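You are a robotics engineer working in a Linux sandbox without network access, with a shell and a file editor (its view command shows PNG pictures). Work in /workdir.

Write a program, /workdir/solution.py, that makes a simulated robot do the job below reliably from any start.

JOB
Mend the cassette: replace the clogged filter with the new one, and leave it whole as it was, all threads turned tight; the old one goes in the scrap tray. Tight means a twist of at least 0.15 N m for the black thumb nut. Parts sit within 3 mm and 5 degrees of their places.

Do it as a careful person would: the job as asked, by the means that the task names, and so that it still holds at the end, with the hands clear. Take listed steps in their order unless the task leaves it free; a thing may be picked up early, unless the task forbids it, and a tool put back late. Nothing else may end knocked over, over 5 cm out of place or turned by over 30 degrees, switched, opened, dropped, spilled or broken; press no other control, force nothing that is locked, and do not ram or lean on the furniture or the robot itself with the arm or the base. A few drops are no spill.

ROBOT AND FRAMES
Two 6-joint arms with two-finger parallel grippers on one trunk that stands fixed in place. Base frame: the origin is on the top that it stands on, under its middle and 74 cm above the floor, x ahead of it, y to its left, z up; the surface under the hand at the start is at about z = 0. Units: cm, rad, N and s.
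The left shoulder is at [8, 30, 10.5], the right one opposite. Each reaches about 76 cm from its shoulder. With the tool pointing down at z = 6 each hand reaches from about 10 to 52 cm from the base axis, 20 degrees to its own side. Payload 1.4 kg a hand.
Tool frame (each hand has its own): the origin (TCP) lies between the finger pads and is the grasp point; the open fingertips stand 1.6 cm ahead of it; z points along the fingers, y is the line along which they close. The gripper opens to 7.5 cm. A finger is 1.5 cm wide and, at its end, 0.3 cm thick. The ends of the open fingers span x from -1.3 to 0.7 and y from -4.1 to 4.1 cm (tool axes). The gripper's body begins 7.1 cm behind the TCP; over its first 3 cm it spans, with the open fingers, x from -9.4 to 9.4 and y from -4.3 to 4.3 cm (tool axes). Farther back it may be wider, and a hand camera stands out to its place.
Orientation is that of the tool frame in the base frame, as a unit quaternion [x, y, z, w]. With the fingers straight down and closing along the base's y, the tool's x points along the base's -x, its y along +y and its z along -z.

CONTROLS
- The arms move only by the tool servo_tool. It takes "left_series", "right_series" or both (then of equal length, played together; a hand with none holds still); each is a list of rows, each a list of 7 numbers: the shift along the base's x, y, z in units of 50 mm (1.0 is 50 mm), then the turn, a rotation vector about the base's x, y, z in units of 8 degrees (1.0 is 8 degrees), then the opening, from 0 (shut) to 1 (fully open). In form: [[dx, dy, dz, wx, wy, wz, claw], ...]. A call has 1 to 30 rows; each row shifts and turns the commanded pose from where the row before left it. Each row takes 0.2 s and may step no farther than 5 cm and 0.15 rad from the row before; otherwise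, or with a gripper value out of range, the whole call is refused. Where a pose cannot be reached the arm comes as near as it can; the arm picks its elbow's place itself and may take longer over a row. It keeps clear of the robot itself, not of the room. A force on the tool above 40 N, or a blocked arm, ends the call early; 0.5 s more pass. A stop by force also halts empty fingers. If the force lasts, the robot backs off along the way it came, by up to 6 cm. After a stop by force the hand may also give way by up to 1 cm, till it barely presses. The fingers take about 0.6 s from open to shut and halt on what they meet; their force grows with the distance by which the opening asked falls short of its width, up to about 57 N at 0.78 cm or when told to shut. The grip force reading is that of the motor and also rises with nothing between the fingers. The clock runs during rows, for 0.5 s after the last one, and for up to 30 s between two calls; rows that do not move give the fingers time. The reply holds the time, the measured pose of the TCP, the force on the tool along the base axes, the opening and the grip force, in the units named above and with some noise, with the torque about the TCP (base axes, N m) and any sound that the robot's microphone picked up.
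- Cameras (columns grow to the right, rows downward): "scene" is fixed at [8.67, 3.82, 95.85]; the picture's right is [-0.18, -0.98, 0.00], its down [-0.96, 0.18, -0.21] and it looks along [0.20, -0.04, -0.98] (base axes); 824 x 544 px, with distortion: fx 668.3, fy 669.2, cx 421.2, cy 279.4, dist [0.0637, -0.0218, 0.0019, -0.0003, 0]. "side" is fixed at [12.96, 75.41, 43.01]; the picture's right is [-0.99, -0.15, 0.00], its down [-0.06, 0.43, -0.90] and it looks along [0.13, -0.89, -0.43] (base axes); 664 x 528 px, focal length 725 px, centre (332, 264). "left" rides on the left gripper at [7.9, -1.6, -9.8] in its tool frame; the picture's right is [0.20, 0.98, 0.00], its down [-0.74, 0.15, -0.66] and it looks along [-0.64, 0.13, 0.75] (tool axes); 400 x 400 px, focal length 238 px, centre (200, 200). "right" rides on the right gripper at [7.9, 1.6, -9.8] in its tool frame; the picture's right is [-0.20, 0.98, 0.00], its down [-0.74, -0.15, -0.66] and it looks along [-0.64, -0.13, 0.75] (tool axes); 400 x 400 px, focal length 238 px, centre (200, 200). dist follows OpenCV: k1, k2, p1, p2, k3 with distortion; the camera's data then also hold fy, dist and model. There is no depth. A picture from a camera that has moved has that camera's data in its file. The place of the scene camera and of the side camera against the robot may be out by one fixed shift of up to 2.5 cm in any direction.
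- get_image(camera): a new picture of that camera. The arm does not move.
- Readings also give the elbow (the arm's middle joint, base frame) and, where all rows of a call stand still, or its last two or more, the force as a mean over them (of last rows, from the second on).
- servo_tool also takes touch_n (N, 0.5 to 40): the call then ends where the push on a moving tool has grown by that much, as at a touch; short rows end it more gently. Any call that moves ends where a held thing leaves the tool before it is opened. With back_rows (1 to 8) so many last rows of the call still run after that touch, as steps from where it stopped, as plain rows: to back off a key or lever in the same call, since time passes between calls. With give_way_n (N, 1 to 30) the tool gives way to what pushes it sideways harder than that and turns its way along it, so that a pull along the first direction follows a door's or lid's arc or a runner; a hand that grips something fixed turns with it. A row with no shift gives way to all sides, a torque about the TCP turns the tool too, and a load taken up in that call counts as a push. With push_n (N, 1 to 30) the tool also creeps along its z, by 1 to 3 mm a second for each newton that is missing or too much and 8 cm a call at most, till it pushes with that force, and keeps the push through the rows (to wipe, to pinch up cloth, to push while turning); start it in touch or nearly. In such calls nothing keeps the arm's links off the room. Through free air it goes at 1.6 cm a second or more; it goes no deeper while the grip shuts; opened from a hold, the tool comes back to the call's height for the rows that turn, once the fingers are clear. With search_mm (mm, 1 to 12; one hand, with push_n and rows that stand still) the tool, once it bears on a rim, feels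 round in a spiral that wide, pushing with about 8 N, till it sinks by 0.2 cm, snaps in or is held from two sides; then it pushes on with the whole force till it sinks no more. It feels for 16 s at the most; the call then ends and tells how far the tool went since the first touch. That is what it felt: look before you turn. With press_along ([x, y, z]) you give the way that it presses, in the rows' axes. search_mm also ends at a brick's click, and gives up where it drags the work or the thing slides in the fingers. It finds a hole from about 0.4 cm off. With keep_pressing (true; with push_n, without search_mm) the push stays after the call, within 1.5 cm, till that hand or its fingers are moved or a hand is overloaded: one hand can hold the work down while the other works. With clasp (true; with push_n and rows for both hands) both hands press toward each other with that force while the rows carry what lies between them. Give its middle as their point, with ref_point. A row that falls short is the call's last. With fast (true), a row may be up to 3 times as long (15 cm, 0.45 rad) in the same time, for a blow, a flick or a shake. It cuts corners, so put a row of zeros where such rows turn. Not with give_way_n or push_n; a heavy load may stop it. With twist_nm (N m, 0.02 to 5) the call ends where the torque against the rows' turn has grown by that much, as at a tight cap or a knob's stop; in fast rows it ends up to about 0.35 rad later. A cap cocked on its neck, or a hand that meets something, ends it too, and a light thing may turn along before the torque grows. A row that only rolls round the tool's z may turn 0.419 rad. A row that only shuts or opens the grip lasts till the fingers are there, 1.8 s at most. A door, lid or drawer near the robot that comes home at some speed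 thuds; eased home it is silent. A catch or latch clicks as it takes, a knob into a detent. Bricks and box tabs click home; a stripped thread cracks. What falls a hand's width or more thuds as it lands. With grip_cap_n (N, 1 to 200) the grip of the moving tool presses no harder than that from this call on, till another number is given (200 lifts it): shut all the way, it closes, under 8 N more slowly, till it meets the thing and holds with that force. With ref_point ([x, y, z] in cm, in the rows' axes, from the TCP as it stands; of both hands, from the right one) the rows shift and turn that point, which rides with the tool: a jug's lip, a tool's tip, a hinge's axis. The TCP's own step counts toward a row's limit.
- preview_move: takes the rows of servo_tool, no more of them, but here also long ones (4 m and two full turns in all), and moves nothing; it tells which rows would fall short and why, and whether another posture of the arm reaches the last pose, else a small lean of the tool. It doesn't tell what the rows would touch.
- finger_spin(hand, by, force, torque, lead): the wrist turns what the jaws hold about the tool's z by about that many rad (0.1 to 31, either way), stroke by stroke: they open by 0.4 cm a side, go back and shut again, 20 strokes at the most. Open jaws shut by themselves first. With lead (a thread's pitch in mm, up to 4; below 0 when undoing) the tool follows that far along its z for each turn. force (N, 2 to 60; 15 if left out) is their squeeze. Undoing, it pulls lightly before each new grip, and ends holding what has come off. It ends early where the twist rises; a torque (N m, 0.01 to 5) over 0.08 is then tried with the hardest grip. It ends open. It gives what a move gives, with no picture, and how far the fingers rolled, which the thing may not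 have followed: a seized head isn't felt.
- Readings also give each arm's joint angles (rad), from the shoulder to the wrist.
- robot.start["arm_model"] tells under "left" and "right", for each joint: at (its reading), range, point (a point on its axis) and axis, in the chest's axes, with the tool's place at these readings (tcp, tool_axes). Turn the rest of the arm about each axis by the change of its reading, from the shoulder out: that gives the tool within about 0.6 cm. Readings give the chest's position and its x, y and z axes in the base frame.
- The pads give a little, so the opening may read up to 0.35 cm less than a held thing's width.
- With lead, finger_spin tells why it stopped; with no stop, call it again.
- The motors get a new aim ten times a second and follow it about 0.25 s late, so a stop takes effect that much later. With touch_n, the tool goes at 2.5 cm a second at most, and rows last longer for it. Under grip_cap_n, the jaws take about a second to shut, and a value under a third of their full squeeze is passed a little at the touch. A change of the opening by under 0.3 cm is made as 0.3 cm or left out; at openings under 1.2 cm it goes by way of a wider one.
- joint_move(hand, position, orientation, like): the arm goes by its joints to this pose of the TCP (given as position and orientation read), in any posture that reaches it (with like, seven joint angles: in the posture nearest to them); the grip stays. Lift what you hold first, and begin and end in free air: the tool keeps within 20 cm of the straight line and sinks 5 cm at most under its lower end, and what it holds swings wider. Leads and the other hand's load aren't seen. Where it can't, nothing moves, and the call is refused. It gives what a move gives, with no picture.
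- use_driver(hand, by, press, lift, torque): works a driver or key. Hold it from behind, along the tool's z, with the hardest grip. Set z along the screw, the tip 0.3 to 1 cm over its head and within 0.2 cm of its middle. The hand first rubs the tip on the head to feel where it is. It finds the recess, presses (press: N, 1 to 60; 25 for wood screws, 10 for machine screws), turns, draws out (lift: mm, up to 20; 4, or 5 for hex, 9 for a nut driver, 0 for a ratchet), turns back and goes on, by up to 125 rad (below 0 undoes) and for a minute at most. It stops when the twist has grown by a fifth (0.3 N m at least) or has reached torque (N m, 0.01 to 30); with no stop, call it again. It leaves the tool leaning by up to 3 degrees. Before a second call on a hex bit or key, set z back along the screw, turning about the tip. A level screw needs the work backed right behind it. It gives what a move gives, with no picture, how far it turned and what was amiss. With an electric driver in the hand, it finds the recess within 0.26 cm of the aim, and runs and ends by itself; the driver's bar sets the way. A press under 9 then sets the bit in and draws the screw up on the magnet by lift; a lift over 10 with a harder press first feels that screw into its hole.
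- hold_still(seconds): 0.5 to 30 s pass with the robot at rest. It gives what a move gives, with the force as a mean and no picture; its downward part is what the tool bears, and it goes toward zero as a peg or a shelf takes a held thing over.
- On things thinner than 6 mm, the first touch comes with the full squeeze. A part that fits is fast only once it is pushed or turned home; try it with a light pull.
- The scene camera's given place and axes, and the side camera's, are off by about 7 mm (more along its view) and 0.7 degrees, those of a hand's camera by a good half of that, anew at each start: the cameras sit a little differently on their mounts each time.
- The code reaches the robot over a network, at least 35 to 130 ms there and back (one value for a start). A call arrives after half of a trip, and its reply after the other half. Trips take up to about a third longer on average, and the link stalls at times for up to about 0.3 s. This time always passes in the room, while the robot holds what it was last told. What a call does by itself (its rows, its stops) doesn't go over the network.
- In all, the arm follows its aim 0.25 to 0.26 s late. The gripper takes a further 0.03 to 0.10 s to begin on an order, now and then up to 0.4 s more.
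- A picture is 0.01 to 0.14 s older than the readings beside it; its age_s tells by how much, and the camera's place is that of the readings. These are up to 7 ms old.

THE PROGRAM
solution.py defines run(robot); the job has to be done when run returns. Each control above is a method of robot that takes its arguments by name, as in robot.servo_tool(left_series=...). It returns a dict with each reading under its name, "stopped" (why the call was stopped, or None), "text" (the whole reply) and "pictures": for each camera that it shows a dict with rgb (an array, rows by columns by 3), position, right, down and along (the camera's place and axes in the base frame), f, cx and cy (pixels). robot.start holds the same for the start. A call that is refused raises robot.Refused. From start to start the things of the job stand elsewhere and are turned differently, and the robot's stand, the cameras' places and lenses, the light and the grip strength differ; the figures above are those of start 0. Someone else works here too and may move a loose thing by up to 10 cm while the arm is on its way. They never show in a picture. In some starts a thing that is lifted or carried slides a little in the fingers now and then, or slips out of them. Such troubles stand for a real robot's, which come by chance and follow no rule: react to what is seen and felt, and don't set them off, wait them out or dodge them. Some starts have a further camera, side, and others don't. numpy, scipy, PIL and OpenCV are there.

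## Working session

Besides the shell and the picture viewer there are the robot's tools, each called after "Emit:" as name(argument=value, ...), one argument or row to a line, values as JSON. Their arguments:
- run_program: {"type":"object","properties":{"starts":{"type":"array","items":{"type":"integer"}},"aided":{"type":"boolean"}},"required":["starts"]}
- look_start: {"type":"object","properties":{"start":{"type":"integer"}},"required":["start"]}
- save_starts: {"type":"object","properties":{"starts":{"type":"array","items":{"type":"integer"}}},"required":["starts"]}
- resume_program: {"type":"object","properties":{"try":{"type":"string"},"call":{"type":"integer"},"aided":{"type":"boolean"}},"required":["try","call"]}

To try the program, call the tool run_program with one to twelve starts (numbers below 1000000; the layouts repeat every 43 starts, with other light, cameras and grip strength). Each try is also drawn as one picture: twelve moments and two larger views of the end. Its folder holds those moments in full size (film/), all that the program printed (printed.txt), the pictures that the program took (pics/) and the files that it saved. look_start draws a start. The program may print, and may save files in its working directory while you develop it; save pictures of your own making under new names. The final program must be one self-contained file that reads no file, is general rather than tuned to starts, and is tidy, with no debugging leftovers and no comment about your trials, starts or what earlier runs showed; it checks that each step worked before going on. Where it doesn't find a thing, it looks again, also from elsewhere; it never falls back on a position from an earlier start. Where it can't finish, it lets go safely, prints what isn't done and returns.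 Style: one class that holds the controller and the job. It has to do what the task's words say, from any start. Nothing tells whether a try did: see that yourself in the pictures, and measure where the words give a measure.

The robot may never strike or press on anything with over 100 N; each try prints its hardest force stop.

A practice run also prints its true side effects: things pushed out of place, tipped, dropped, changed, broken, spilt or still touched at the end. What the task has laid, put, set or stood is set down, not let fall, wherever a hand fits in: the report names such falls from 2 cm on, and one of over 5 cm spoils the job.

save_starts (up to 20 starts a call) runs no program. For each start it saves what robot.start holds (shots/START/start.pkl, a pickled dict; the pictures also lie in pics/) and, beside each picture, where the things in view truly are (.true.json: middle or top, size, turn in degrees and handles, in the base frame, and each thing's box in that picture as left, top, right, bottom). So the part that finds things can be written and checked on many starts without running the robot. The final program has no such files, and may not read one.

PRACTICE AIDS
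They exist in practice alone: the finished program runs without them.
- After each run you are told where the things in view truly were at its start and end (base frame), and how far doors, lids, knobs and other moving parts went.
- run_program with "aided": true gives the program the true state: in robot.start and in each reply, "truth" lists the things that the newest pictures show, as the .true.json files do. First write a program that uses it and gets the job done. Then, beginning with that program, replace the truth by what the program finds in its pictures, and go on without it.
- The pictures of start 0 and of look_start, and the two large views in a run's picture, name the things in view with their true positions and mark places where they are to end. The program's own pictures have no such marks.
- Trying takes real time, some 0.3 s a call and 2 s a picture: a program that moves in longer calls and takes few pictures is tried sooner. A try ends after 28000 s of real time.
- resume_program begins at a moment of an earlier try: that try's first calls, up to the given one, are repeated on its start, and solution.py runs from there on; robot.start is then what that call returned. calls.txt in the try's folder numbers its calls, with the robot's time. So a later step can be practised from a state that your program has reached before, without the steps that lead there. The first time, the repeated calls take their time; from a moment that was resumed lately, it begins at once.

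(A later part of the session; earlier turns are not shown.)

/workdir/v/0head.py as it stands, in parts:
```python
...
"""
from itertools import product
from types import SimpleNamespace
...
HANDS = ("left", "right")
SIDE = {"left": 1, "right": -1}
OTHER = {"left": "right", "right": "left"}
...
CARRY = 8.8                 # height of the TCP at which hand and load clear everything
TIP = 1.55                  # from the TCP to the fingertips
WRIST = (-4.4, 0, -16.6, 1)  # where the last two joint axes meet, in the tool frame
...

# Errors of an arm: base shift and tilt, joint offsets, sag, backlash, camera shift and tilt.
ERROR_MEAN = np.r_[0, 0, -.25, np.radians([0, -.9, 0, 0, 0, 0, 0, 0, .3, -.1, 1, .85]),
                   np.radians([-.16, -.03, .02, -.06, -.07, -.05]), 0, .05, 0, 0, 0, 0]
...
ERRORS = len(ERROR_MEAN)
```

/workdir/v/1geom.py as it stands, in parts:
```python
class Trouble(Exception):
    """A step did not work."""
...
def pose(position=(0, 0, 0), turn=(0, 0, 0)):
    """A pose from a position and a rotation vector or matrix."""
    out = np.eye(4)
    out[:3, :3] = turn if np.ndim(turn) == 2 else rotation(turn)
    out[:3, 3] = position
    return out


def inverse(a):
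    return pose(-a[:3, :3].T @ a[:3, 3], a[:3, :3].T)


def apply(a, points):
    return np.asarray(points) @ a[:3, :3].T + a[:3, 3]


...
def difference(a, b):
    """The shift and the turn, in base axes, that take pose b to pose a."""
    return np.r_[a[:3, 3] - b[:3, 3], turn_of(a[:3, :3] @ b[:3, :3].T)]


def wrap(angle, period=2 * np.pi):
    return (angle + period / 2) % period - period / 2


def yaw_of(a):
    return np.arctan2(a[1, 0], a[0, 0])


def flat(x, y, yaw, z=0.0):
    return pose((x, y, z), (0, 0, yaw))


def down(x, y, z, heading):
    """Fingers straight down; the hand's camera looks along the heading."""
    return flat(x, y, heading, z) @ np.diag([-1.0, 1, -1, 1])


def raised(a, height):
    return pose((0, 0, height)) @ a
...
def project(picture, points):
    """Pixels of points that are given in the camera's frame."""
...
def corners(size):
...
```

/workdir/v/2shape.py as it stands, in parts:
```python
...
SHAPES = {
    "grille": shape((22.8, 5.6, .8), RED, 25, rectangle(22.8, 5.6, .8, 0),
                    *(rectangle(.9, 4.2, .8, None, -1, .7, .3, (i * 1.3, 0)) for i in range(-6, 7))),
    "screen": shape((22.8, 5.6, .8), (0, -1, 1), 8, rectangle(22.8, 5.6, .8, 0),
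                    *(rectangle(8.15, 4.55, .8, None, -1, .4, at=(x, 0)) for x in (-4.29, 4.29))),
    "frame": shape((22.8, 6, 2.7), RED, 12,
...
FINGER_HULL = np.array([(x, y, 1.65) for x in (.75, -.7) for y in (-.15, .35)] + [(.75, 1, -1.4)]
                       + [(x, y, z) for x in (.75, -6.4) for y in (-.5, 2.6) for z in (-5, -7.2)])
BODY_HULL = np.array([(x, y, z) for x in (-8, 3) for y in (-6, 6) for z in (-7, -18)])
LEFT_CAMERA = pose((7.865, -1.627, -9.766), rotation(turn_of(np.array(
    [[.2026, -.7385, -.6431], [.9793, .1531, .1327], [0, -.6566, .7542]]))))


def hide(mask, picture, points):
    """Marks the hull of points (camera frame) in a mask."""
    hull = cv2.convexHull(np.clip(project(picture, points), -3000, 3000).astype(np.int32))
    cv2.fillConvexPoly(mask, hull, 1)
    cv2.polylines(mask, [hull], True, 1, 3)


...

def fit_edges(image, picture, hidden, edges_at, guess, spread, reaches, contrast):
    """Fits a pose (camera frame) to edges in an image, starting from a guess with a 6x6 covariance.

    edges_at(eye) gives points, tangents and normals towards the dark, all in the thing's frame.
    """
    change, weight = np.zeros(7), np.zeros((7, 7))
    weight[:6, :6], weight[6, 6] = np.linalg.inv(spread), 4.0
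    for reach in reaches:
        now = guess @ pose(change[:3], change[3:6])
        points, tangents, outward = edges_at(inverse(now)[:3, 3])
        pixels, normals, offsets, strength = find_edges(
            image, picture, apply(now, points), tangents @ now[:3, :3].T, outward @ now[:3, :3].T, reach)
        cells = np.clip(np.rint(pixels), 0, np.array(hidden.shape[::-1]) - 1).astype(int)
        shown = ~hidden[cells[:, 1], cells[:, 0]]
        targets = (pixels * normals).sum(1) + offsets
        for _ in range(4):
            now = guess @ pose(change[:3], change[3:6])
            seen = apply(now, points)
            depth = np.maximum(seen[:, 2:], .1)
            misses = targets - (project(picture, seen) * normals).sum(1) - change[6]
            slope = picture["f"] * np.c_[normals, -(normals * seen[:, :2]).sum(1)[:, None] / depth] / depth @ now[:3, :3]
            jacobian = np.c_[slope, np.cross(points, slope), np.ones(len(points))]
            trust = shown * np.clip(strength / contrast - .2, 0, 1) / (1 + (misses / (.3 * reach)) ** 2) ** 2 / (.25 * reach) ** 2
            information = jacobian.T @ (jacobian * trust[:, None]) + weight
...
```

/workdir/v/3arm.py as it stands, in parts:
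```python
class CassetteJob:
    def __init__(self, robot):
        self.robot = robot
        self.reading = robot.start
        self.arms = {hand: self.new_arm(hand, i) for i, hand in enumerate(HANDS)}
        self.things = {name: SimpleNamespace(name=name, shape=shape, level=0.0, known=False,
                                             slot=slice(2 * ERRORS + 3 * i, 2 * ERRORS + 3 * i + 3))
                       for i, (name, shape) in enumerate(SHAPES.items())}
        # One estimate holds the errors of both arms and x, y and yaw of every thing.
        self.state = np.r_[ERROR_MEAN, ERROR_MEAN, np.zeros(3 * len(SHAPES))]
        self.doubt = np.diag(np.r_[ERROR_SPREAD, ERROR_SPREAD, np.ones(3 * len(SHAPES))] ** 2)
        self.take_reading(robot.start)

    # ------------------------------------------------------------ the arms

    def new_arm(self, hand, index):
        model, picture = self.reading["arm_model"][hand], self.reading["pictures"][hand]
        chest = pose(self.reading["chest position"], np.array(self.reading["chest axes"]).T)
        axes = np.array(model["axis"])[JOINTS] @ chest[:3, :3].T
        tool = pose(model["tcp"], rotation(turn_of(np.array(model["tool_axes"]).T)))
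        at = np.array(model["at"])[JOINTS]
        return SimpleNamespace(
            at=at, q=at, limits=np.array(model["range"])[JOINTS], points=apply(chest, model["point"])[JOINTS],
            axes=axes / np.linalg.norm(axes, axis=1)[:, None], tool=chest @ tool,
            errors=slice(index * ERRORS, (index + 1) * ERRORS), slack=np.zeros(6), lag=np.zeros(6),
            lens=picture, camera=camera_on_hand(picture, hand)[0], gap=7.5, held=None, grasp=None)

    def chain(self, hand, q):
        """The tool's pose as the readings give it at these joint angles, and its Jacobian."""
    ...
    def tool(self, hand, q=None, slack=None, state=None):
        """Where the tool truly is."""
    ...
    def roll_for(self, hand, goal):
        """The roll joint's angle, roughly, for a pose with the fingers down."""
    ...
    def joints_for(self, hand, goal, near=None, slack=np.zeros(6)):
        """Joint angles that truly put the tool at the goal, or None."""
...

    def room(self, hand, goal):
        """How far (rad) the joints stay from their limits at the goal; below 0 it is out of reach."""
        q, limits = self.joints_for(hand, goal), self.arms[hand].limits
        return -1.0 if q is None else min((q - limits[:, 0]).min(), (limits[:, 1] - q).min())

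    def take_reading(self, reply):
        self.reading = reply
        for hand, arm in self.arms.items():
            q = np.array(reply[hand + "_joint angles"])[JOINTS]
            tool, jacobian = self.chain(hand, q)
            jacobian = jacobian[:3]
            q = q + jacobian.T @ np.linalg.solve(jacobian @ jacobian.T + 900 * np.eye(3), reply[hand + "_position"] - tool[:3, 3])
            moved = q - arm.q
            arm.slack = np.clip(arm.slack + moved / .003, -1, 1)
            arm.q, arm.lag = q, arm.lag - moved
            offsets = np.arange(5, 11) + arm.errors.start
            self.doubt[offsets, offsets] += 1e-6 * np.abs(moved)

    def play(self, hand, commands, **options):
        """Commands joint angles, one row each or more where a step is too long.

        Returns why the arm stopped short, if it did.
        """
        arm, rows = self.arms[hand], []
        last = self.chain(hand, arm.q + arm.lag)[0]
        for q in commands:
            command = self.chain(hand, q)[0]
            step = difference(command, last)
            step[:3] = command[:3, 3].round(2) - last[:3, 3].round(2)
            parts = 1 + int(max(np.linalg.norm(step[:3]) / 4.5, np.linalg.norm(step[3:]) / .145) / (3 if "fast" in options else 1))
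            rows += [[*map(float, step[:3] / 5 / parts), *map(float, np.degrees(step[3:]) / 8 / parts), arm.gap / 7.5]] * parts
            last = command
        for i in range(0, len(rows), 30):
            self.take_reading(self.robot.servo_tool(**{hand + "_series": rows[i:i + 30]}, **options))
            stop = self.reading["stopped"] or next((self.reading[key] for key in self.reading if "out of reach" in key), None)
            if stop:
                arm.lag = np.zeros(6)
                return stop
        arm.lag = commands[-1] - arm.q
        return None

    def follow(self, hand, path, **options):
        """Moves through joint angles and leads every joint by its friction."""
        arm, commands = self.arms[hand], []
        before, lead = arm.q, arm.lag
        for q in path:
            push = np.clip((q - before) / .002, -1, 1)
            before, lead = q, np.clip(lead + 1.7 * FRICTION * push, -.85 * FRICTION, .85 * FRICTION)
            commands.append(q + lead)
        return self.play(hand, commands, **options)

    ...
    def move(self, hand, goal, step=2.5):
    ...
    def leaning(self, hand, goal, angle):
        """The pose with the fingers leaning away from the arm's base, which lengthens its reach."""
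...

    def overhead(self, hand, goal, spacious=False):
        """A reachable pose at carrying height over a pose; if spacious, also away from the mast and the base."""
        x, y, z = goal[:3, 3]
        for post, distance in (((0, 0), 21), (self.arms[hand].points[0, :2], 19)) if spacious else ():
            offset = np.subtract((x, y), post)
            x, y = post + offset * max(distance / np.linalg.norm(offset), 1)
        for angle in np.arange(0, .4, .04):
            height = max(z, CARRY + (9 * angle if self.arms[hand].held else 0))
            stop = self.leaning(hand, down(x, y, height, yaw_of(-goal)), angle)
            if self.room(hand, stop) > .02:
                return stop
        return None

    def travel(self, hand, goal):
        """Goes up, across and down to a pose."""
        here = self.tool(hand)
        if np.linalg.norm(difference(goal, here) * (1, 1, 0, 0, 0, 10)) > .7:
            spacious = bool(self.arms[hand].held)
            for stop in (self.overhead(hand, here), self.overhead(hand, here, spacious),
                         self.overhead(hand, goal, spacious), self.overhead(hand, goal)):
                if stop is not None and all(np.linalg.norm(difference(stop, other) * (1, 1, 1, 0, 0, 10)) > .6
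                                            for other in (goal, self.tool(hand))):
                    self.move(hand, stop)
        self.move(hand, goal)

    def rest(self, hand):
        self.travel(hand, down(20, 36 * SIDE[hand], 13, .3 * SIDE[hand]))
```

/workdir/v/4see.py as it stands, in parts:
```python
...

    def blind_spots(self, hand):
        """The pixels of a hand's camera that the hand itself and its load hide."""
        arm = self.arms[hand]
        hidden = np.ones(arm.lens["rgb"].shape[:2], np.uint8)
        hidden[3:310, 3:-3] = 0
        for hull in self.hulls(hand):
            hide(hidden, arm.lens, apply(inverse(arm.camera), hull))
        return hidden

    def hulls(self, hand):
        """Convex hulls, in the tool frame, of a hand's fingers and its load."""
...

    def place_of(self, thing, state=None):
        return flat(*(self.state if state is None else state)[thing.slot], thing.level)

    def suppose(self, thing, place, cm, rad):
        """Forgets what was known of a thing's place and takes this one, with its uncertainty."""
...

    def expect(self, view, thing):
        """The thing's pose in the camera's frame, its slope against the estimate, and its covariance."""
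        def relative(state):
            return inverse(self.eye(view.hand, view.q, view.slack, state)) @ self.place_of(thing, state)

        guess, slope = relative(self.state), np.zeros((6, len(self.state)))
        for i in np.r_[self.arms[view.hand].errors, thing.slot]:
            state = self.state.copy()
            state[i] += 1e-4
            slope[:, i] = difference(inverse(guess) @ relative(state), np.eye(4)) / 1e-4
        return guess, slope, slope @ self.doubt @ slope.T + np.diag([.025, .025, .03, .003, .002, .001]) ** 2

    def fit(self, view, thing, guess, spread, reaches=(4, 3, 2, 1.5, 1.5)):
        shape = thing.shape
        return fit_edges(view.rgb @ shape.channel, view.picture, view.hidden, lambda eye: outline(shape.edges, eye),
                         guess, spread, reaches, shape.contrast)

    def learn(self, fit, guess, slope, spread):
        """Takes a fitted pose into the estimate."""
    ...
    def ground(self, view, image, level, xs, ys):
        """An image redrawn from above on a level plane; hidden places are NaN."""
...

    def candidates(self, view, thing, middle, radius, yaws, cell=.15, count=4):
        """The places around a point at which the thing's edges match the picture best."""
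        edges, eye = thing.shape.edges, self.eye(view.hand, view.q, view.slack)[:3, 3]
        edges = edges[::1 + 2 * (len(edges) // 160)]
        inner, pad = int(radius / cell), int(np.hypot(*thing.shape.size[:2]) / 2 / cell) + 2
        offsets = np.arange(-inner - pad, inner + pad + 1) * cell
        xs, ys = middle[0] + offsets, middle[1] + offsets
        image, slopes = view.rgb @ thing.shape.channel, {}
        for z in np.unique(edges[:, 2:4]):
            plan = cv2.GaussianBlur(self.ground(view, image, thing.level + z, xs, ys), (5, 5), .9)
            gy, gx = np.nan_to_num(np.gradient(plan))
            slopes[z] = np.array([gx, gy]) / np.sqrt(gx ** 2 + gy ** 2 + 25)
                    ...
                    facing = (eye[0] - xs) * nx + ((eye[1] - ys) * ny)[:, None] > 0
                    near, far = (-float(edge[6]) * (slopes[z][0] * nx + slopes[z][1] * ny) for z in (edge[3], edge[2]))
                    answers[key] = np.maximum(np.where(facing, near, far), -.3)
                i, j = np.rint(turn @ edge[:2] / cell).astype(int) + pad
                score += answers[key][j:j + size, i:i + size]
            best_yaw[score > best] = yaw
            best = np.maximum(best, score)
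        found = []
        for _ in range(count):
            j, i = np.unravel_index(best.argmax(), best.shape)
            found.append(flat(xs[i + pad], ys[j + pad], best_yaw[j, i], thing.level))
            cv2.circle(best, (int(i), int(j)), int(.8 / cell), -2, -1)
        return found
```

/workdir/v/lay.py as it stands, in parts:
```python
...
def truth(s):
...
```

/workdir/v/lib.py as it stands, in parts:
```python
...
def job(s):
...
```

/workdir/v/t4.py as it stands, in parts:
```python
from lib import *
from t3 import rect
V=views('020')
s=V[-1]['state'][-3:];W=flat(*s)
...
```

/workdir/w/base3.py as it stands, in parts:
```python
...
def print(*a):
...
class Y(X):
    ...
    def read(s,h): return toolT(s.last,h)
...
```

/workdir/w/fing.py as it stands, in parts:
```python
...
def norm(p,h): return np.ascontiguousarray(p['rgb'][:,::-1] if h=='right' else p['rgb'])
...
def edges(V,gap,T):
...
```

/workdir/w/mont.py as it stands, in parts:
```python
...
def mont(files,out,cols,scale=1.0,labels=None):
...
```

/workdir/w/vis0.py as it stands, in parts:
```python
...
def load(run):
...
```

View /workdir/v/m0.png

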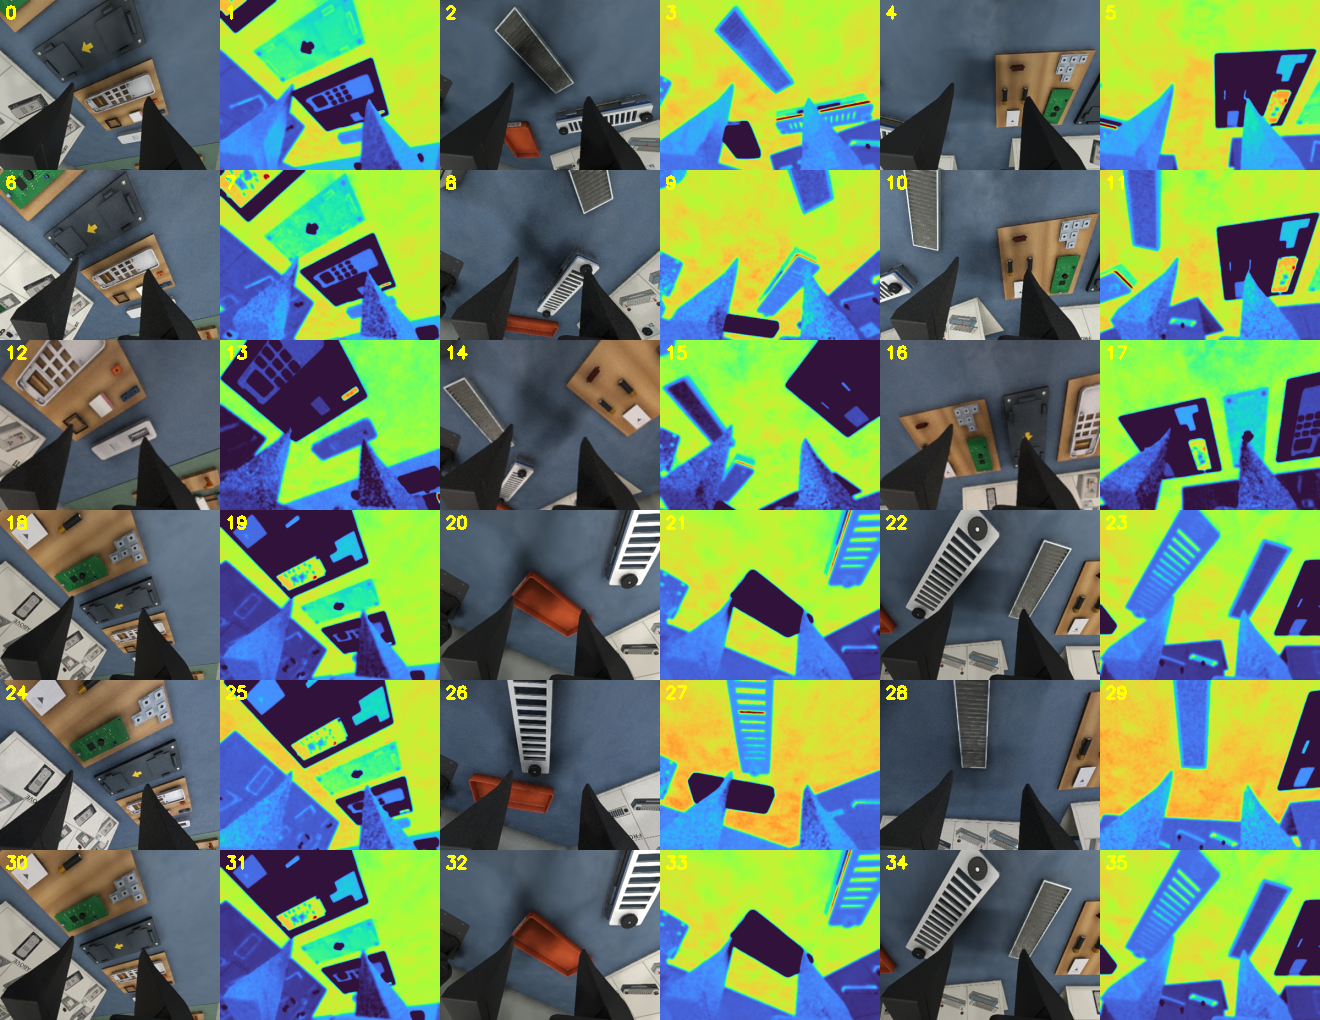

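```bash
cd /workdir/v; python3 - <<'E'
import re
def sub(f,a,b,n=1):
    s=open(f).read();assert a in s,(f,a);open(f,'w').write(s.replace(a,b) if n==0 else s.replace(a,b,n))
sub('0head.py','from itertools import product','import re\nfrom itertools import product')
sub('0head.py','''
# Errors of an arm''','''STUD, STUD_TOP, PITCH = 10.0, 5.6, .1  # the studs' distance from the cassette's middle, height and thread
CELL = .5                   # of the map of the table
MAP_X, MAP_Y = np.arange(0, 60, CELL), np.arange(-85, 85, CELL)

# Errors of an arm''')
sub('2shape.py','''def fit_edges(image, picture, hidden, edges_at, guess, spread, reaches, contrast):
    """Fits a pose (camera frame) to edges in an image, starting from a guess with a 6x6 covariance.
''','''def fit_edges(image, picture, hidden, edges_at, guess, spread, reaches, contrast, start=None):
    """Fits a pose (camera frame) to edges in an image, given a guess with a 6x6 covariance.
''')
sub('2shape.py','''    for reach in reaches:
        now = guess''','''    if start is not None:
        change[:6] = difference(inverse(guess) @ start, np.eye(4))
    for reach in reaches:
        now = guess''')
sub('2shape.py','''BODY_HULL = np.array([(x, y, z) for x in (-8, 3) for y in (-6, 6) for z in (-7, -18)])
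''','''BODY_HULL = np.array([(x, y, z) for x in (-8, 3) for y in (-6, 6) for z in (-7, -18)])
HAND_OUTLINE = np.array([(-9, -5, -8), (-9, 5, -8), (3, -6, -8), (3, 6, -8), (10.5, -2.5, -10), (10.5, 2.5, -10)])
''')
sub('2shape.py','''def hide(mask''','''def chroma(rgb):
    """The colour without its brightness: green and blue against red."""
    logs = np.log(cv2.GaussianBlur(rgb.astype(np.float32), (0, 0), 1.5) + 4)
    return logs[..., 1:] - logs[..., :1]


def hide(mask''')
s=open('3arm.py').read()
a=s.index('        self.things = {');b=s.index('        # One estimate')
s=s[:a]+'''        self.things = {name: SimpleNamespace(name=name, shape=shape, level=0.0,
                                             slot=slice(2 * ERRORS + 3 * i, 2 * ERRORS + 3 * i + 3))
                       for i, (name, shape) in enumerate(SHAPES.items())}
        self.stack = [self.things[name] for name in ("frame", "clogged filter", "screen", "grille")]
        for thing in self.stack:
            thing.level = SEATS[thing.name]
        self.loose = []  # the things known to lie about on their own
        self.votes = np.zeros((len(MAP_Y), len(MAP_X)))  # above 0 where the table is bare but for those
'''+s[b:]
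s=s.replace('''gap=7.5, held=None, grasp=None)''','''gap=7.5, held=None, grasp=None,
            resting=False, clamping=False, table_colour=None, bound=abs(model["point"][0][1]) + 13.5)''')
a=s.index('    def room(');b=s.index('    def take_reading')
s=s[:a]+'''    def room(self, hand, goal, load=()):
        """How far (rad) the joints stay from their limits at the goal.

        Below 0 it is out of reach, or takes the hand or its load too near the mast or past the table's side.
        """
        arm = self.arms[hand]
        wrist = (goal @ WRIST)[:2]
        outward = wrist - arm.points[0, :2]
        points = np.vstack([apply(goal, np.vstack([HAND_OUTLINE, *load]))[:, :2], wrist + 13 * outward / np.linalg.norm(outward)])
        if (points[:, 1] * SIDE[hand]).max() > arm.bound or np.linalg.norm(points, axis=1).min() < 8.5:
            return -1.0
        q = self.joints_for(hand, goal)
        return -1.0 if q is None else min((q - arm.limits[:, 0]).min(), (arm.limits[:, 1] - q).min())

'''+s[b:]
a=s.index('    def play(');b=s.index('    def follow')
s=s[:a]+'''    def rows(self, hand, commands, stride=1):
        """The rows that command these joint angles, more than one where a step is too long."""
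        arm, rows = self.arms[hand], []
        last = self.chain(hand, arm.q + arm.lag)[0]
        for q in commands:
            command = self.chain(hand, q)[0]
            step = difference(command, last)
            step[:3] = command[:3, 3].round(2) - last[:3, 3].round(2)
            parts = 1 + int(max(np.linalg.norm(step[:3]) / 4.5, np.linalg.norm(step[3:]) / .145) / stride)
            rows += [[*map(float, step[:3] / 5 / parts), *map(float, np.degrees(step[3:]) / 8 / parts), arm.gap / 7.5]] * parts
            last = command
        return rows

    def play(self, hand, commands, **options):
        """Commands joint angles. Returns why the arm stopped short, if it did."""
        arm, rows = self.arms[hand], self.rows(hand, commands, 3 if "fast" in options else 1)
        for i in range(0, len(rows), 30):
            self.take_reading(self.robot.servo_tool(**{hand + "_series": rows[i:i + 30]}, **options))
            stop = self.reading["stopped"] or next((self.reading[key] for key in self.reading if "out of reach" in key), None)
            if stop:
                break
        arm.lag = np.zeros(6) if stop else commands[-1] - arm.q
        if arm.held and self.reading[hand + "_finger_gap"] < arm.held.shape.size[1] - .8:
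            self.lose(hand)
        return stop

    def passable(self, hand, path):
        """Through how many of these joint angles the arm can go before it would meet the robot itself."""
        reply = self.robot.preview_move(**{hand + "_series": self.rows(hand, path, 99)})
        short = re.search(r"fall short: rows? (\\d+)", reply["text"])
        return int(short.group(1)) - 1 if short else len(path)

'''+s[b:]
a=s.index('    def overhead(')
s=s[:a]+'''    def overhead(self, hand, goal, spacious=False):
        """A reachable pose at carrying height over a pose; if spacious, also where a long load has room to turn."""
        x, y, z = goal[:3, 3]
        if spacious:
            x = np.clip(x, 23.5, 35)
        for angle in np.arange(0, .4, .04):
            height = max(z, CARRY + (9 * angle if self.arms[hand].held else 0))
            stop = self.leaning(hand, pose((x, y, height), goal[:3, :3]), angle)
            if self.room(hand, stop) > .02:
                return stop
        return None

    def travel(self, hand, goal):
        """Goes up, across and down to a pose, with the other arm out of the way."""
        arm, other = self.arms[hand], self.arms[OTHER[hand]]
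        if not (other.resting or other.clamping):
            self.rest(OTHER[hand])
        arm.resting = False
        self.cross(hand, goal)

    def cross(self, hand, goal):
        here, held = self.tool(hand), self.arms[hand].held
        if np.linalg.norm(difference(goal, here) * (1, 1, 0, 0, 0, 10)) > .7:
            spacious = bool(held) and held.shape.size[0] > 5
            for stop in (self.overhead(hand, here), self.overhead(hand, here, spacious),
                         self.overhead(hand, goal, spacious), self.overhead(hand, goal)):
                if stop is not None and all(np.linalg.norm(difference(stop, other) * (1, 1, 1, 0, 0, 10)) > .6
                                            for other in (goal, self.tool(hand))):
                    self.move(hand, stop)
        self.move(hand, goal)

    def rest(self, hand):
        arm = self.arms[hand]
        if not arm.resting:
            self.cross(hand, down(25, arm.points[0, 1], 12, 0))
            arm.resting = True
'''
open('3arm.py','w').write(s)
sub('0head.py','CELL = .5 ','''SEATS = {"frame": 0.0, "clogged filter": 1.1, "new filter": 1.1, "screen": 2.7, "grille": 3.5, "nut": 4.3}
CELL = .5 ''')
s=open('4see.py').read()
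a=s.index('    def blind_spots');b=s.index('    def place_of')
s=s[:a]+'''    def hulls(self, hand, load=True):
        """Convex hulls, in the tool frame, of a hand's fingers and its load."""
        arm = self.arms[hand]
        fingers = [(FINGER_HULL + (0, self.reading[hand + "_finger_gap"] / 2, 0)) * (1, side, 1) for side in (-1, 1)]
        return fingers + ([apply(arm.grasp, corners(arm.held.shape.size))] if load and arm.held else [])

    def blind_spots(self, hand, load=True):
        """The pixels of a hand's camera that the hand itself and its load hide."""
        arm = self.arms[hand]
        hidden = np.ones(arm.lens["rgb"].shape[:2], np.uint8)
        hidden[3:310, 3:-3] = 0
        for hull in self.hulls(hand, load):
            hide(hidden, arm.lens, apply(inverse(arm.camera), hull))
        return hidden

    def photograph(self, hand):
        """A view through a hand's camera. It also measures anew how the hand holds its load."""
        arm, other = self.arms[hand], OTHER[hand]
        picture = self.robot.get_image(camera=hand)["pictures"][hand]
        view = SimpleNamespace(hand=hand, picture=picture, rgb=picture["rgb"], q=arm.q, slack=arm.slack,
                               hidden=self.blind_spots(hand, False) > 0)
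        if arm.held:
            self.measure_grasp(view)
        hidden, across = self.blind_spots(hand), inverse(self.eye(hand)) @ self.tool(other)
        for hull in self.hulls(other) + [BODY_HULL]:
            if (apply(across, hull)[:, 2] > 1).all():
                hide(hidden, picture, apply(across, hull))
        view.hidden = hidden > 0
        return view

    def measure_grasp(self, view):
        arm = self.arms[view.hand]
        camera, length = inverse(self.tool(view.hand)) @ self.eye(view.hand), arm.held.shape.size[0]
        spread = np.diag([.8, .08, .3, .015, .1, .015] if length > 5 else [.3, .03, .03, .005, .005, .001]) ** 2
        starts = [pose((shift * length, 0, 0), (0, pitch, 0)) @ arm.grasp for shift in (0, -.057, .057) for pitch in (0, -.1, .1)]
        guess = inverse(camera) @ arm.grasp
        fit = max((self.fit(view, arm.held, guess, spread, inverse(camera) @ start) for start in starts),
                  key=lambda fit: fit.share - .002 * fit.surprise)
        view.load_seen = fit.share > .7
        if view.load_seen:
            arm.grasp = camera @ fit.pose

'''+s[b:]
s=s.replace('''    def fit(self, view, thing, guess, spread, reaches=(4, 3, 2, 1.5, 1.5)):''','''    def fit(self, view, thing, guess, spread, start=None):''').replace("guess, spread, reaches, shape.contrast)","guess, spread, (6, 4, 3, 2, 1.5, 1.5), shape.contrast, start)")
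s=s.replace("def candidates(self, view, thing, middle, radius, yaws, cell=.15, count=4):","def candidates(self, view, thing, middle, radius):")
s=s.replace("        edges = edges[::1 + 2","        cell, yaws = (.2, np.arange(0, np.pi, .06)) if thing.shape.size[0] > 5 else (.12, [0])\n        edges = edges[::1 + 2").replace("range(count):","range(4):")
open('4see.py','w').write(s)
E
cat > 5find.py <<'E'

    def spot(self, view, thing, middle, radius):
        """The best fit of a thing around a point, but not onto another thing that is known there."""
        eye, fits = self.eye(view.hand, view.q, view.slack), []
        others = [self.state[other.slot][:2] for other in self.loose if other is not thing and other.shape is thing.shape]
        for place in self.candidates(view, thing, middle, radius):
            place = place @ flat(0, 0, np.pi * (np.cos(yaw_of(place) - self.state[thing.slot][2]) < 0))
            if all(np.linalg.norm(place[:2, 3] - other) > 2 for other in others):
                guess, _, spread = self.expect(view, thing, place)
                fits.append(self.fit(view, thing, guess, spread + np.diag([1, 1, 0, 0, 0, .07]) ** 2))
                fits[-1].place, fits[-1].score = eye @ fits[-1].pose, fits[-1].share ** 2 * fits[-1].matched.mean() ** .5
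        return max(fits, key=lambda fit: fit.score, default=None)

    def recognise(self, view, thing):
        """Finds a thing in a view and learns from it. Returns how far from its supposed place it was, or None."""
        def convincing(fit):
            return fit and fit.share > .84 and fit.shown.mean() > .35

        before = self.state[thing.slot].copy()
        guess, slope, spread = self.expect(view, thing)
        fit = self.fit(view, thing, guess, spread) if np.trace(spread[:2, :2]) < .3 else None
        if not convincing(fit) or fit.surprise > 40:
            found = self.spot(view, thing, before, 12)
            if not convincing(found):
                return None
            fit = self.fit(view, thing, guess, spread, found.pose)
            if not convincing(fit) or fit.surprise > 25:
                self.suppose(thing, found.place, 3, .3)
                guess, slope, spread = self.expect(view, thing)
                fit = self.fit(view, thing, guess, spread, found.pose)
        self.learn(fit, guess, slope, spread)
        change = self.state[thing.slot] - before
        return np.hypot(*change[:2]) + abs(wrap(change[2])) * (thing.shape.size[0] - thing.shape.size[1]) / 2

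    def see(self, hand, thing):
        return self.recognise(self.photograph(hand), thing)

    def viewpoints(self, hand, thing):
        """Yields poses of the tool from which its camera shows a thing well, the best first."""
        arm, place, size = self.arms[hand], self.place_of(thing), thing.shape.size
        points = apply(place, np.mgrid[-1:1:9j, -1:1:3j, 1:2].reshape(3, -1).T * (size[0] / 2 + .7, size[1] / 2 + .7, size[2]))
        hidden, heading, options = cv2.dilate(self.blind_spots(hand), np.ones((9, 9))), yaw_of(-self.tool(hand)), []
        heights = [(CARRY, 0)] if arm.held else [(CARRY + .7, 0), (13, 0), (16, 0), (16, .2)]
        for turn, (z, lean), back, aside in product(np.arange(12) * np.pi / 6 + yaw_of(place), heights,
                                                    (-3, 0, 3, 6, 10, 15), (-6, 0, 6)):
            goal = self.leaning(hand, down(*place[:2, 3], z, turn) @ pose((back, aside, 0)), lean)
            if 12 < goal[0, 3] < (36 if arm.held else 41) and abs(self.roll_for(hand, goal)) < 1.9:
                seen = apply(inverse(goal @ arm.camera), points)
                cells = np.clip(project(arm.lens, seen), 0, len(hidden) - 1).astype(int)
                unseen = hidden[cells[:, 1], cells[:, 0]].mean()
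                if unseen < .5:
                    options.append((unseen + np.linalg.norm(seen, axis=1).mean() / 60
                                    + .03 * abs(wrap(turn - heading)) + .2 * lean, goal))
        for _, goal in sorted(options, key=lambda option: option[0])[:400]:
            if self.room(hand, goal, self.hulls(hand)[2:]) > .05 and self.apart(hand, goal):
                yield goal

    def apart(self, hand, goal):
        """Whether a pose keeps away from the other hand where that one is holding the cassette."""
        other = OTHER[hand]
        return not self.arms[other].clamping or (goal[1, 3] - self.tool(other)[1, 3]) * SIDE[hand] > 12 and np.linalg.norm(
            apply(goal, HAND_OUTLINE)[:, :2] - self.tool(other)[:2, 3], axis=1).min() > 13

    def locate(self, hand, thing, looks=1):
        """Looks at a thing from so many sides. Returns whether it was seen."""
        sides, seen = [], 0
        for _ in range(looks + 2):
            goal = next((goal for goal in self.viewpoints(hand, thing)
                         if all(abs(wrap(yaw_of(goal) - side)) > .7 for side in sides)), None)
            if goal is None or seen >= looks:
                break
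            sides.append(yaw_of(goal))
            self.travel(hand, goal)
            off = self.see(hand, thing)
            if off is not None:
                sides, seen = ([], .5) if off > 4 else (sides, int(seen) + 1)
        return seen > 0

    def survey(self):
        """Yields views of all the table that the empty hands can reach, the middle first."""
        for hand in sorted(HANDS, key=lambda hand: self.arms[hand].resting):
            arm = self.arms[hand]
            for bearing, far, roll in ((-.55, 1, 0), (-1.1, 1, 0), (-1.1, 0, 0), (-.5, 0, 0), (0, 0, .1), (0, 0, 1.2),
                                       (0, 1, 1.2), (0, 1, 0), (.6, 1, 0)):
                radius, z, lean = (31, 17, .12) if far else (18, 16, 0)
                upright = flat(*arm.points[0, :2], bearing * SIDE[hand]) @ down(radius, 0, z, roll * SIDE[hand])
                goal = next((goal for goal in (self.leaning(hand, upright, angle) for angle in np.arange(lean, .45, .04))
                             if self.room(hand, goal) > .02), None)
                if goal is not None and not (arm.held or arm.clamping):
                    self.travel(hand, goal)
                    yield self.photograph(hand)

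    def nearer_hands(self, thing):
        return sorted(HANDS, key=lambda hand: -SIDE[hand] * self.state[thing.slot][1])

    def search(self, thing, views):
        """Searches views for a thing and has a closer look at the likeliest places. Returns whether it was found."""
        def verify(fit):
            self.suppose(thing, fit.place, 2, .1)
            return any(self.locate(hand, thing) for hand in self.nearer_hands(thing))

        hints = []
        for view in views:
            eye = self.eye(view.hand, view.q, view.slack)
            fit = self.spot(view, thing, eye[:2, 3] + 17 * eye[:2, 2], 19)
            if fit and fit.share > .93 and fit.score > .65:
                if verify(fit):
                    return True
            elif fit:
                hints.append(fit)
        return any(verify(fit) for fit in sorted(hints, key=lambda fit: -fit.score)[:3])

    def find(self, thing, hand=None):
        """Looks for a thing where it was last, and failing that all over the table."""
        hands = sorted(self.nearer_hands(thing), key=lambda other: other != hand)
        if not (any(self.locate(other, thing) for other in hands) or self.search(thing, self.survey())):
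            raise Trouble(f"the {thing.name} cannot be found")
E
python3 - <<'E'
s=open('/workdir/v/4see.py').read()
s=s.replace('''    def expect(self, view, thing):
        """The thing's pose in the camera's frame, its slope against the estimate, and its covariance."""
        def relative(state):
            return inverse(self.eye(view.hand, view.q, view.slack, state)) @ self.place_of(thing, state)

        guess, slope = relative(self.state), np.zeros((6, len(self.state)))
        for i in np.r_[self.arms[view.hand].errors, thing.slot]:''','''    def expect(self, view, thing, place=None):
        """The thing's pose in the camera's frame, its slope against the estimate, and its covariance."""
        def relative(state):
            return inverse(self.eye(view.hand, view.q, view.slack, state)) @ (self.place_of(thing, state) if place is None else place)

        guess, slope = relative(self.state), np.zeros((6, len(self.state)))
        for i in np.r_[self.arms[view.hand].errors, thing.slot]:''')
open('/workdir/v/4see.py','w').write(s)
E
cat > 6plan.py <<'E'

    # ------------------------------------------------------------ room on the table

    def cassette(self):
        return flat(*self.state[self.stack[-1].slot])

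    def stud(self, hand):
        """The place of the stud on a hand's side."""
        place = self.cassette()
        return apply(place, (STUD * SIDE[hand] * np.sign(place[1, 0]), 0, 0))[:2]

    def boxes(self, ignored=None):
        """The corners of the cassette and of the known things around it."""
        boxes = [apply(self.place_of(thing), corners(thing.shape.size)) for thing in self.loose if thing is not ignored]
        return boxes + ([] if ignored in self.stack[:1] else [apply(self.cassette(), corners((22.8, 6, STUD_TOP)))])

    def footprints(self, boxes):
        covered = np.zeros(self.votes.shape, np.uint8)
        for box in boxes:
            cv2.fillConvexPoly(covered, cv2.convexHull(np.rint((box[:, :2] - (MAP_X[0], MAP_Y[0])) / CELL).astype(np.int32)), 1)
        return covered

    def colours(self, view):
        """The chroma of the map's cells where a view shows them well and no known thing is in the way."""
        eye, hidden = self.eye(view.hand, view.q, view.slack), view.hidden.astype(np.uint8)
        for box in self.boxes():
            if (apply(inverse(eye), box)[:, 2] > 1).all():
                hide(hidden, view.picture, apply(inverse(eye), box))
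        masked = SimpleNamespace(**{**vars(view), "hidden": cv2.dilate(hidden, np.ones((7, 7))) > 0})
        colours = self.ground(masked, chroma(view.rgb), 0, MAP_X, MAP_Y)
        colours[np.hypot(MAP_X - eye[0, 3], MAP_Y[:, None] - eye[1, 3]) > 1.6 * eye[2, 3]] = np.nan
        return colours

    def vote(self, view, weight=1):
        """Enters into the map where a view shows bare table and where something else."""
        unlike = np.linalg.norm((self.colours(view) - self.arms[view.hand].table_colour) / (.09, .13), axis=2)
        self.votes += weight * (2 * (unlike < 1) - (unlike >= 1))

    def chart(self, views):
        """Maps the bare table, and from it how far to the side each arm may go."""
        self.votes = 1.0 * cv2.dilate(self.footprints(self.boxes()), np.ones((9, 9)))
        for hand, arm in self.arms.items():
            colours = np.vstack([self.colours(view).reshape(-1, 2) for view in views if view.hand == hand])
            bluish = np.abs(colours[:, 1] - np.nanpercentile(colours[:, 1], 80)) < .1
            arm.table_colour = np.median(colours[bluish], axis=0)
        for view in views:
            self.vote(view)
        bare = MAP_Y[(self.votes > 0).sum(1) * CELL > 8]
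        for hand, arm in self.arms.items():
            arm.bound = max(arm.bound, (bare * SIDE[hand]).max() - 3)

    def margins(self, places, size, ignored=None):
        """How far a thing of this size would stay from all else, at each row of x, y and yaw."""
        free = cv2.medianBlur((self.votes > 0).astype(np.uint8), 3) & ~self.footprints(self.boxes(ignored))
        clearance = (cv2.distanceTransform(np.pad(free, 1), cv2.DIST_L2, 5)[1:-1, 1:-1] - .5) * CELL
        along, across = np.mgrid[-.5:.5:15j, -.5:.5:3j].reshape(2, -1) * np.c_[size[:2]]
        x, y, yaw = np.transpose(places)[..., None]
        columns = (x + along * np.cos(yaw) - across * np.sin(yaw) - MAP_X[0]) / CELL
        rows = (y + along * np.sin(yaw) + across * np.cos(yaw) - MAP_Y[0]) / CELL
        return map_coordinates(clearance, [rows, columns], order=1).min(1)

    def reaches(self, points):
        """The distances of points from each arm's base."""
        return {hand: np.linalg.norm(points - arm.points[0, :2], axis=-1) for hand, arm in self.arms.items()}

    def grip_for(self, thing, places, hands=HANDS, depth=None):
        """A hand, and its pose in the thing's frame, that reach the thing at all these places; or None."""
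        length, _, height = thing.shape.size
        depth = TIP + (.25 if height < 1.5 else .45) if depth is None else depth
        turns = (0, np.pi) if length > 5 else np.arange(8) * np.pi / 4
        for shift, lean in ((0, 0), (0, .1), (.1, 0), (.1, .1), (.18, .1), (.28, .1), (.28, .25))[:7 if length > 5 else 1]:
            options = []
            for hand, turn, x, pitch in product(hands, turns, {shift * length, -shift * length}, {lean, -lean}):
                grip = down(x, 0, depth + .5 * lean, turn) @ pose(turn=(0, pitch, 0))
                if all(abs(self.roll_for(hand, place @ grip)) < 1.95 and self.reaches(place[:2, 3])[hand] < 56 for place in places):
                    room = min(self.room(hand, raised(place @ grip, rise)) for place in places for rise in (0, 3))
                    far = max(self.reaches(place[:2, 3])[hand] for place in places)
                    options.append((min(room, .25) - far / 200 - abs(self.roll_for(hand, places[-1] @ grip)) / 50, room, hand, grip))
            options = [option for option in options if option[1] > .04]
            if options:
                return max(options, key=lambda option: option[0])[2:]
        return None

    def parking_place(self, thing, hands=HANDS, relay=()):
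        """A bare place for a thing, to which one of the hands can carry it and from which it can go on to the relay."""
        here, size = self.state[thing.slot], thing.shape.size
        turns = np.arange(-7, 8) * np.pi / 15 if size[0] > 5 else [0]
        places = np.array(list(product(np.arange(12, 39), np.arange(-60, 61), here[2] + np.array(turns))))
        reach = np.min([self.reaches(places[:, :2])[hand] for hand in hands], axis=0)
        places, reach = (values[(15 < reach) & (reach < 39)] for values in (places, reach))
        margins = self.margins(places, size, thing)
        cost = (np.maximum(4 - margins, 0) ** 2 + np.maximum(reach - 35, 0) + np.maximum(19 - np.hypot(*places[:, :2].T), 0)
                + .5 * np.abs(places[:, 2] - here[2]) + .1 * (np.linalg.norm(places[:, :2] - here[:2], axis=1) if size[0] > 5 else reach))
        cost[margins < 1.2] = np.inf
        for _ in range(60):
            if cost.min() == np.inf:
                break
            best = places[cost.argmin()]
            place = flat(*best)
            if self.grip_for(thing, [self.place_of(thing), place], hands) and (not relay or self.grip_for(thing, [place, *relay])):
                return place
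            cost[np.linalg.norm((places - best) * (1, 1, 5), axis=1) < 3] = np.inf
        raise Trouble(f"there is no room to put the {thing.name} down")

    def way_is_clear(self, start, end):
        """Whether the cassette can slide straight from one x, y and yaw to another."""
        margins = self.margins(np.linspace(start, end, 25), (22.8, 6), self.stack[0])
        return margins.min() > min(1.0, margins[0] - .3, margins[-1] - .3)

    def work_place(self):
        """The x, y and yaw at which both hands get at the cassette with ease: where it is, if that will do."""
        grille = self.stack[-1]
        here = self.state[grille.slot].copy()
        places = np.vstack([here, np.mgrid[16:35, -14:15, .6:2.6:.1].reshape(3, -1).T])
        places[:, 2] = here[2] + wrap(places[:, 2] - here[2], np.pi)
        along = np.c_[np.cos(places[:, 2]), np.sin(places[:, 2])] * np.sign(np.sin(places[:, 2:]))
        excess = [12 * (np.abs(along[:, 0]) - .5), 2 * (3 - self.margins(places, (22.8, 6), self.stack[0])),
                  np.min(list(self.reaches(places[:, :2]).values()), axis=0) - 36]
        for hand in HANDS:
            studs = places[:, :2] + along * STUD * SIDE[hand]
            excess += [self.reaches(studs)[hand] - 34, 21 - self.reaches(studs)[hand], 21 - np.linalg.norm(studs, axis=1)]
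        cost = (np.maximum(excess, 0) ** 2).sum(0) + .05 * np.linalg.norm((places - here) * (1, 1, 8), axis=1)
        cost[0] -= 5
        for i in np.argsort(cost)[:1500]:
            if i == 0 or self.way_is_clear(here, places[i]) and self.grip_for(
                    grille, [self.place_of(grille), flat(*places[i], grille.level)], depth=.3):
                return places[i]
        raise Trouble("there is no room to work on the cassette")
E
cat > t15.py <<'E'
from t12 import *
import lay
def setup(s):
    x=job(s);T=truth(s);x.votes[:]=0
    x.votes[np.ix_((MAP_Y>(-43 if s!=23 else -75)),(MAP_X<44))]=1
    if s==23: x.arms['right'].bound=72;T['scrap tray']=dict(centre=[34.5,-57.5,1],yaw=60,size=[10,21.5,2.8])
    X,Y=np.meshgrid(MAP_X,MAP_Y);x.votes[np.hypot(X,Y)<6.5]=0
    for y in(30,-30): x.votes[(abs(X-6)<4)&(abs(Y-y)<10)]=0
    for n,t in T.items():
        if n=='nuts' or n in('carbon pad','dust screen','grille','clogged filter','cassette frame','new filter','scrap tray'): continue
        x.votes[x.footprints([apply(flat(*t['centre'][:2],np.radians(t['yaw'])),corners(t['size']))])>0]=0
    for n,tn in(('grille','grille'),('new filter','new filter'),('tray','scrap tray')):
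        if tn not in T: print('missing',s,tn);continue
        t=T[tn];x.suppose(x.things[n],flat(*t['centre'][:2],np.radians(t['yaw']+(90 if n=='tray' else 0))),.1,.01)
        if n!='grille': x.loose.append(x.things[n])
    return x
def draw(x,im,box,col,th=-1):
    P=cv2.convexHull(np.rint(np.c_[box[:,0]/CELL,(box[:,1]+85)/CELL]).astype('i'))
    cv2.fillConvexPoly(im,P,col) if th<0 else cv2.polylines(im,[P],True,col,th)
if __name__=='__main__':
  ims=[]
  for s in (range(43) if len(sys.argv)<2 else map(int,sys.argv[1:])):
    t0=time.time();x=setup(s);th=x.things;g=th['grille'];im=np.dstack([(x.votes>0)*90]*3).astype('u1');o=[]
    for b,c in zip(x.boxes(),[(0,255,0),(0,120,255)][:len(x.loose)]+[(150,150,150)]): draw(x,im,b,c)
    try:
        h0=x.state[g.slot].copy();w=x.work_place();d=np.linalg.norm(w[:2]-h0[:2])
        def gr(r): return 'NONE' if r is None else '%s x%.1f l%.2f'%(r[0][0],r[1][0,3],np.arccos(-r[1][2,2]))
        o.append('move %.0f %.0fdeg to %s'%(d,np.degrees(w[2]-h0[2]),(w*[1,1,57.3]).round())+(' '+gr(x.grip_for(g,[x.place_of(g),flat(*w,3.5)],depth=.3)) if d else ''))
        x.state[g.slot]=w;draw(x,im,x.boxes()[-1],(255,255,255))
        for h in HANDS:
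            n=th[h+' nut'];n.level=4.3;x.suppose(n,flat(*x.stud(h),0),.1,.1);p=x.parking_place(n,[h]);n.level=0;x.suppose(n,p,.1,.1);x.loose.append(n);draw(x,im,x.boxes()[-2],(0,0,255))
        for n in('grille','screen'):
            t=th[n];x.state[x.stack[-2].slot]=w;p=x.parking_place(t);o.append('%s %.1f %s'%(n[0],x.margins([[*p[:2,3],yaw_of(p)]],t.shape.size)[0],gr(x.grip_for(t,[x.place_of(t),p]))));x.stack.pop();t.level=0;x.suppose(t,p,.1,.1);x.loose.append(t);draw(x,im,x.boxes()[-2],(255,200,0))
        t=th['clogged filter'];o.append('old '+gr(x.grip_for(t,[x.place_of(t),raised(x.place_of(th['tray']),.4)]) or x.grip_for(t,[x.place_of(t),raised(x.place_of(th['tray']),.4)@flat(0,0,np.pi)])))
        t=th['new filter'];o.append('new '+gr(x.grip_for(t,[x.place_of(t),flat(*w,1.1)]) or x.grip_for(t,[x.place_of(t),flat(*w,1.1)@flat(0,0,np.pi)])))
    except Trouble as e: o.append(str(e))
    print(s,'%.0fs'%(time.time()-t0),' | '.join(o));ims.append(im.transpose(1,0,2)[::-1,::-1][15:,70:300 if s==23 else 270].copy())
  mont(ims,'m0.png',7,1,list(range(43)))
E
timeout 560 python3 t15.py
```

```text
Traceback (most recent call last):
  File "/workdir/v/t15.py", line 26, in <module>
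    h0=x.state[g.slot].copy();w=x.work_place();d=np.linalg.norm(w[:2]-h0[:2])
                                ~~~~~~~~~~~~^^
  File "<string>", line 849, in work_place
  File "<string>", line 788, in margins
ValueError: operands could not be broadcast together with shapes (2,45) (1,2) 
```

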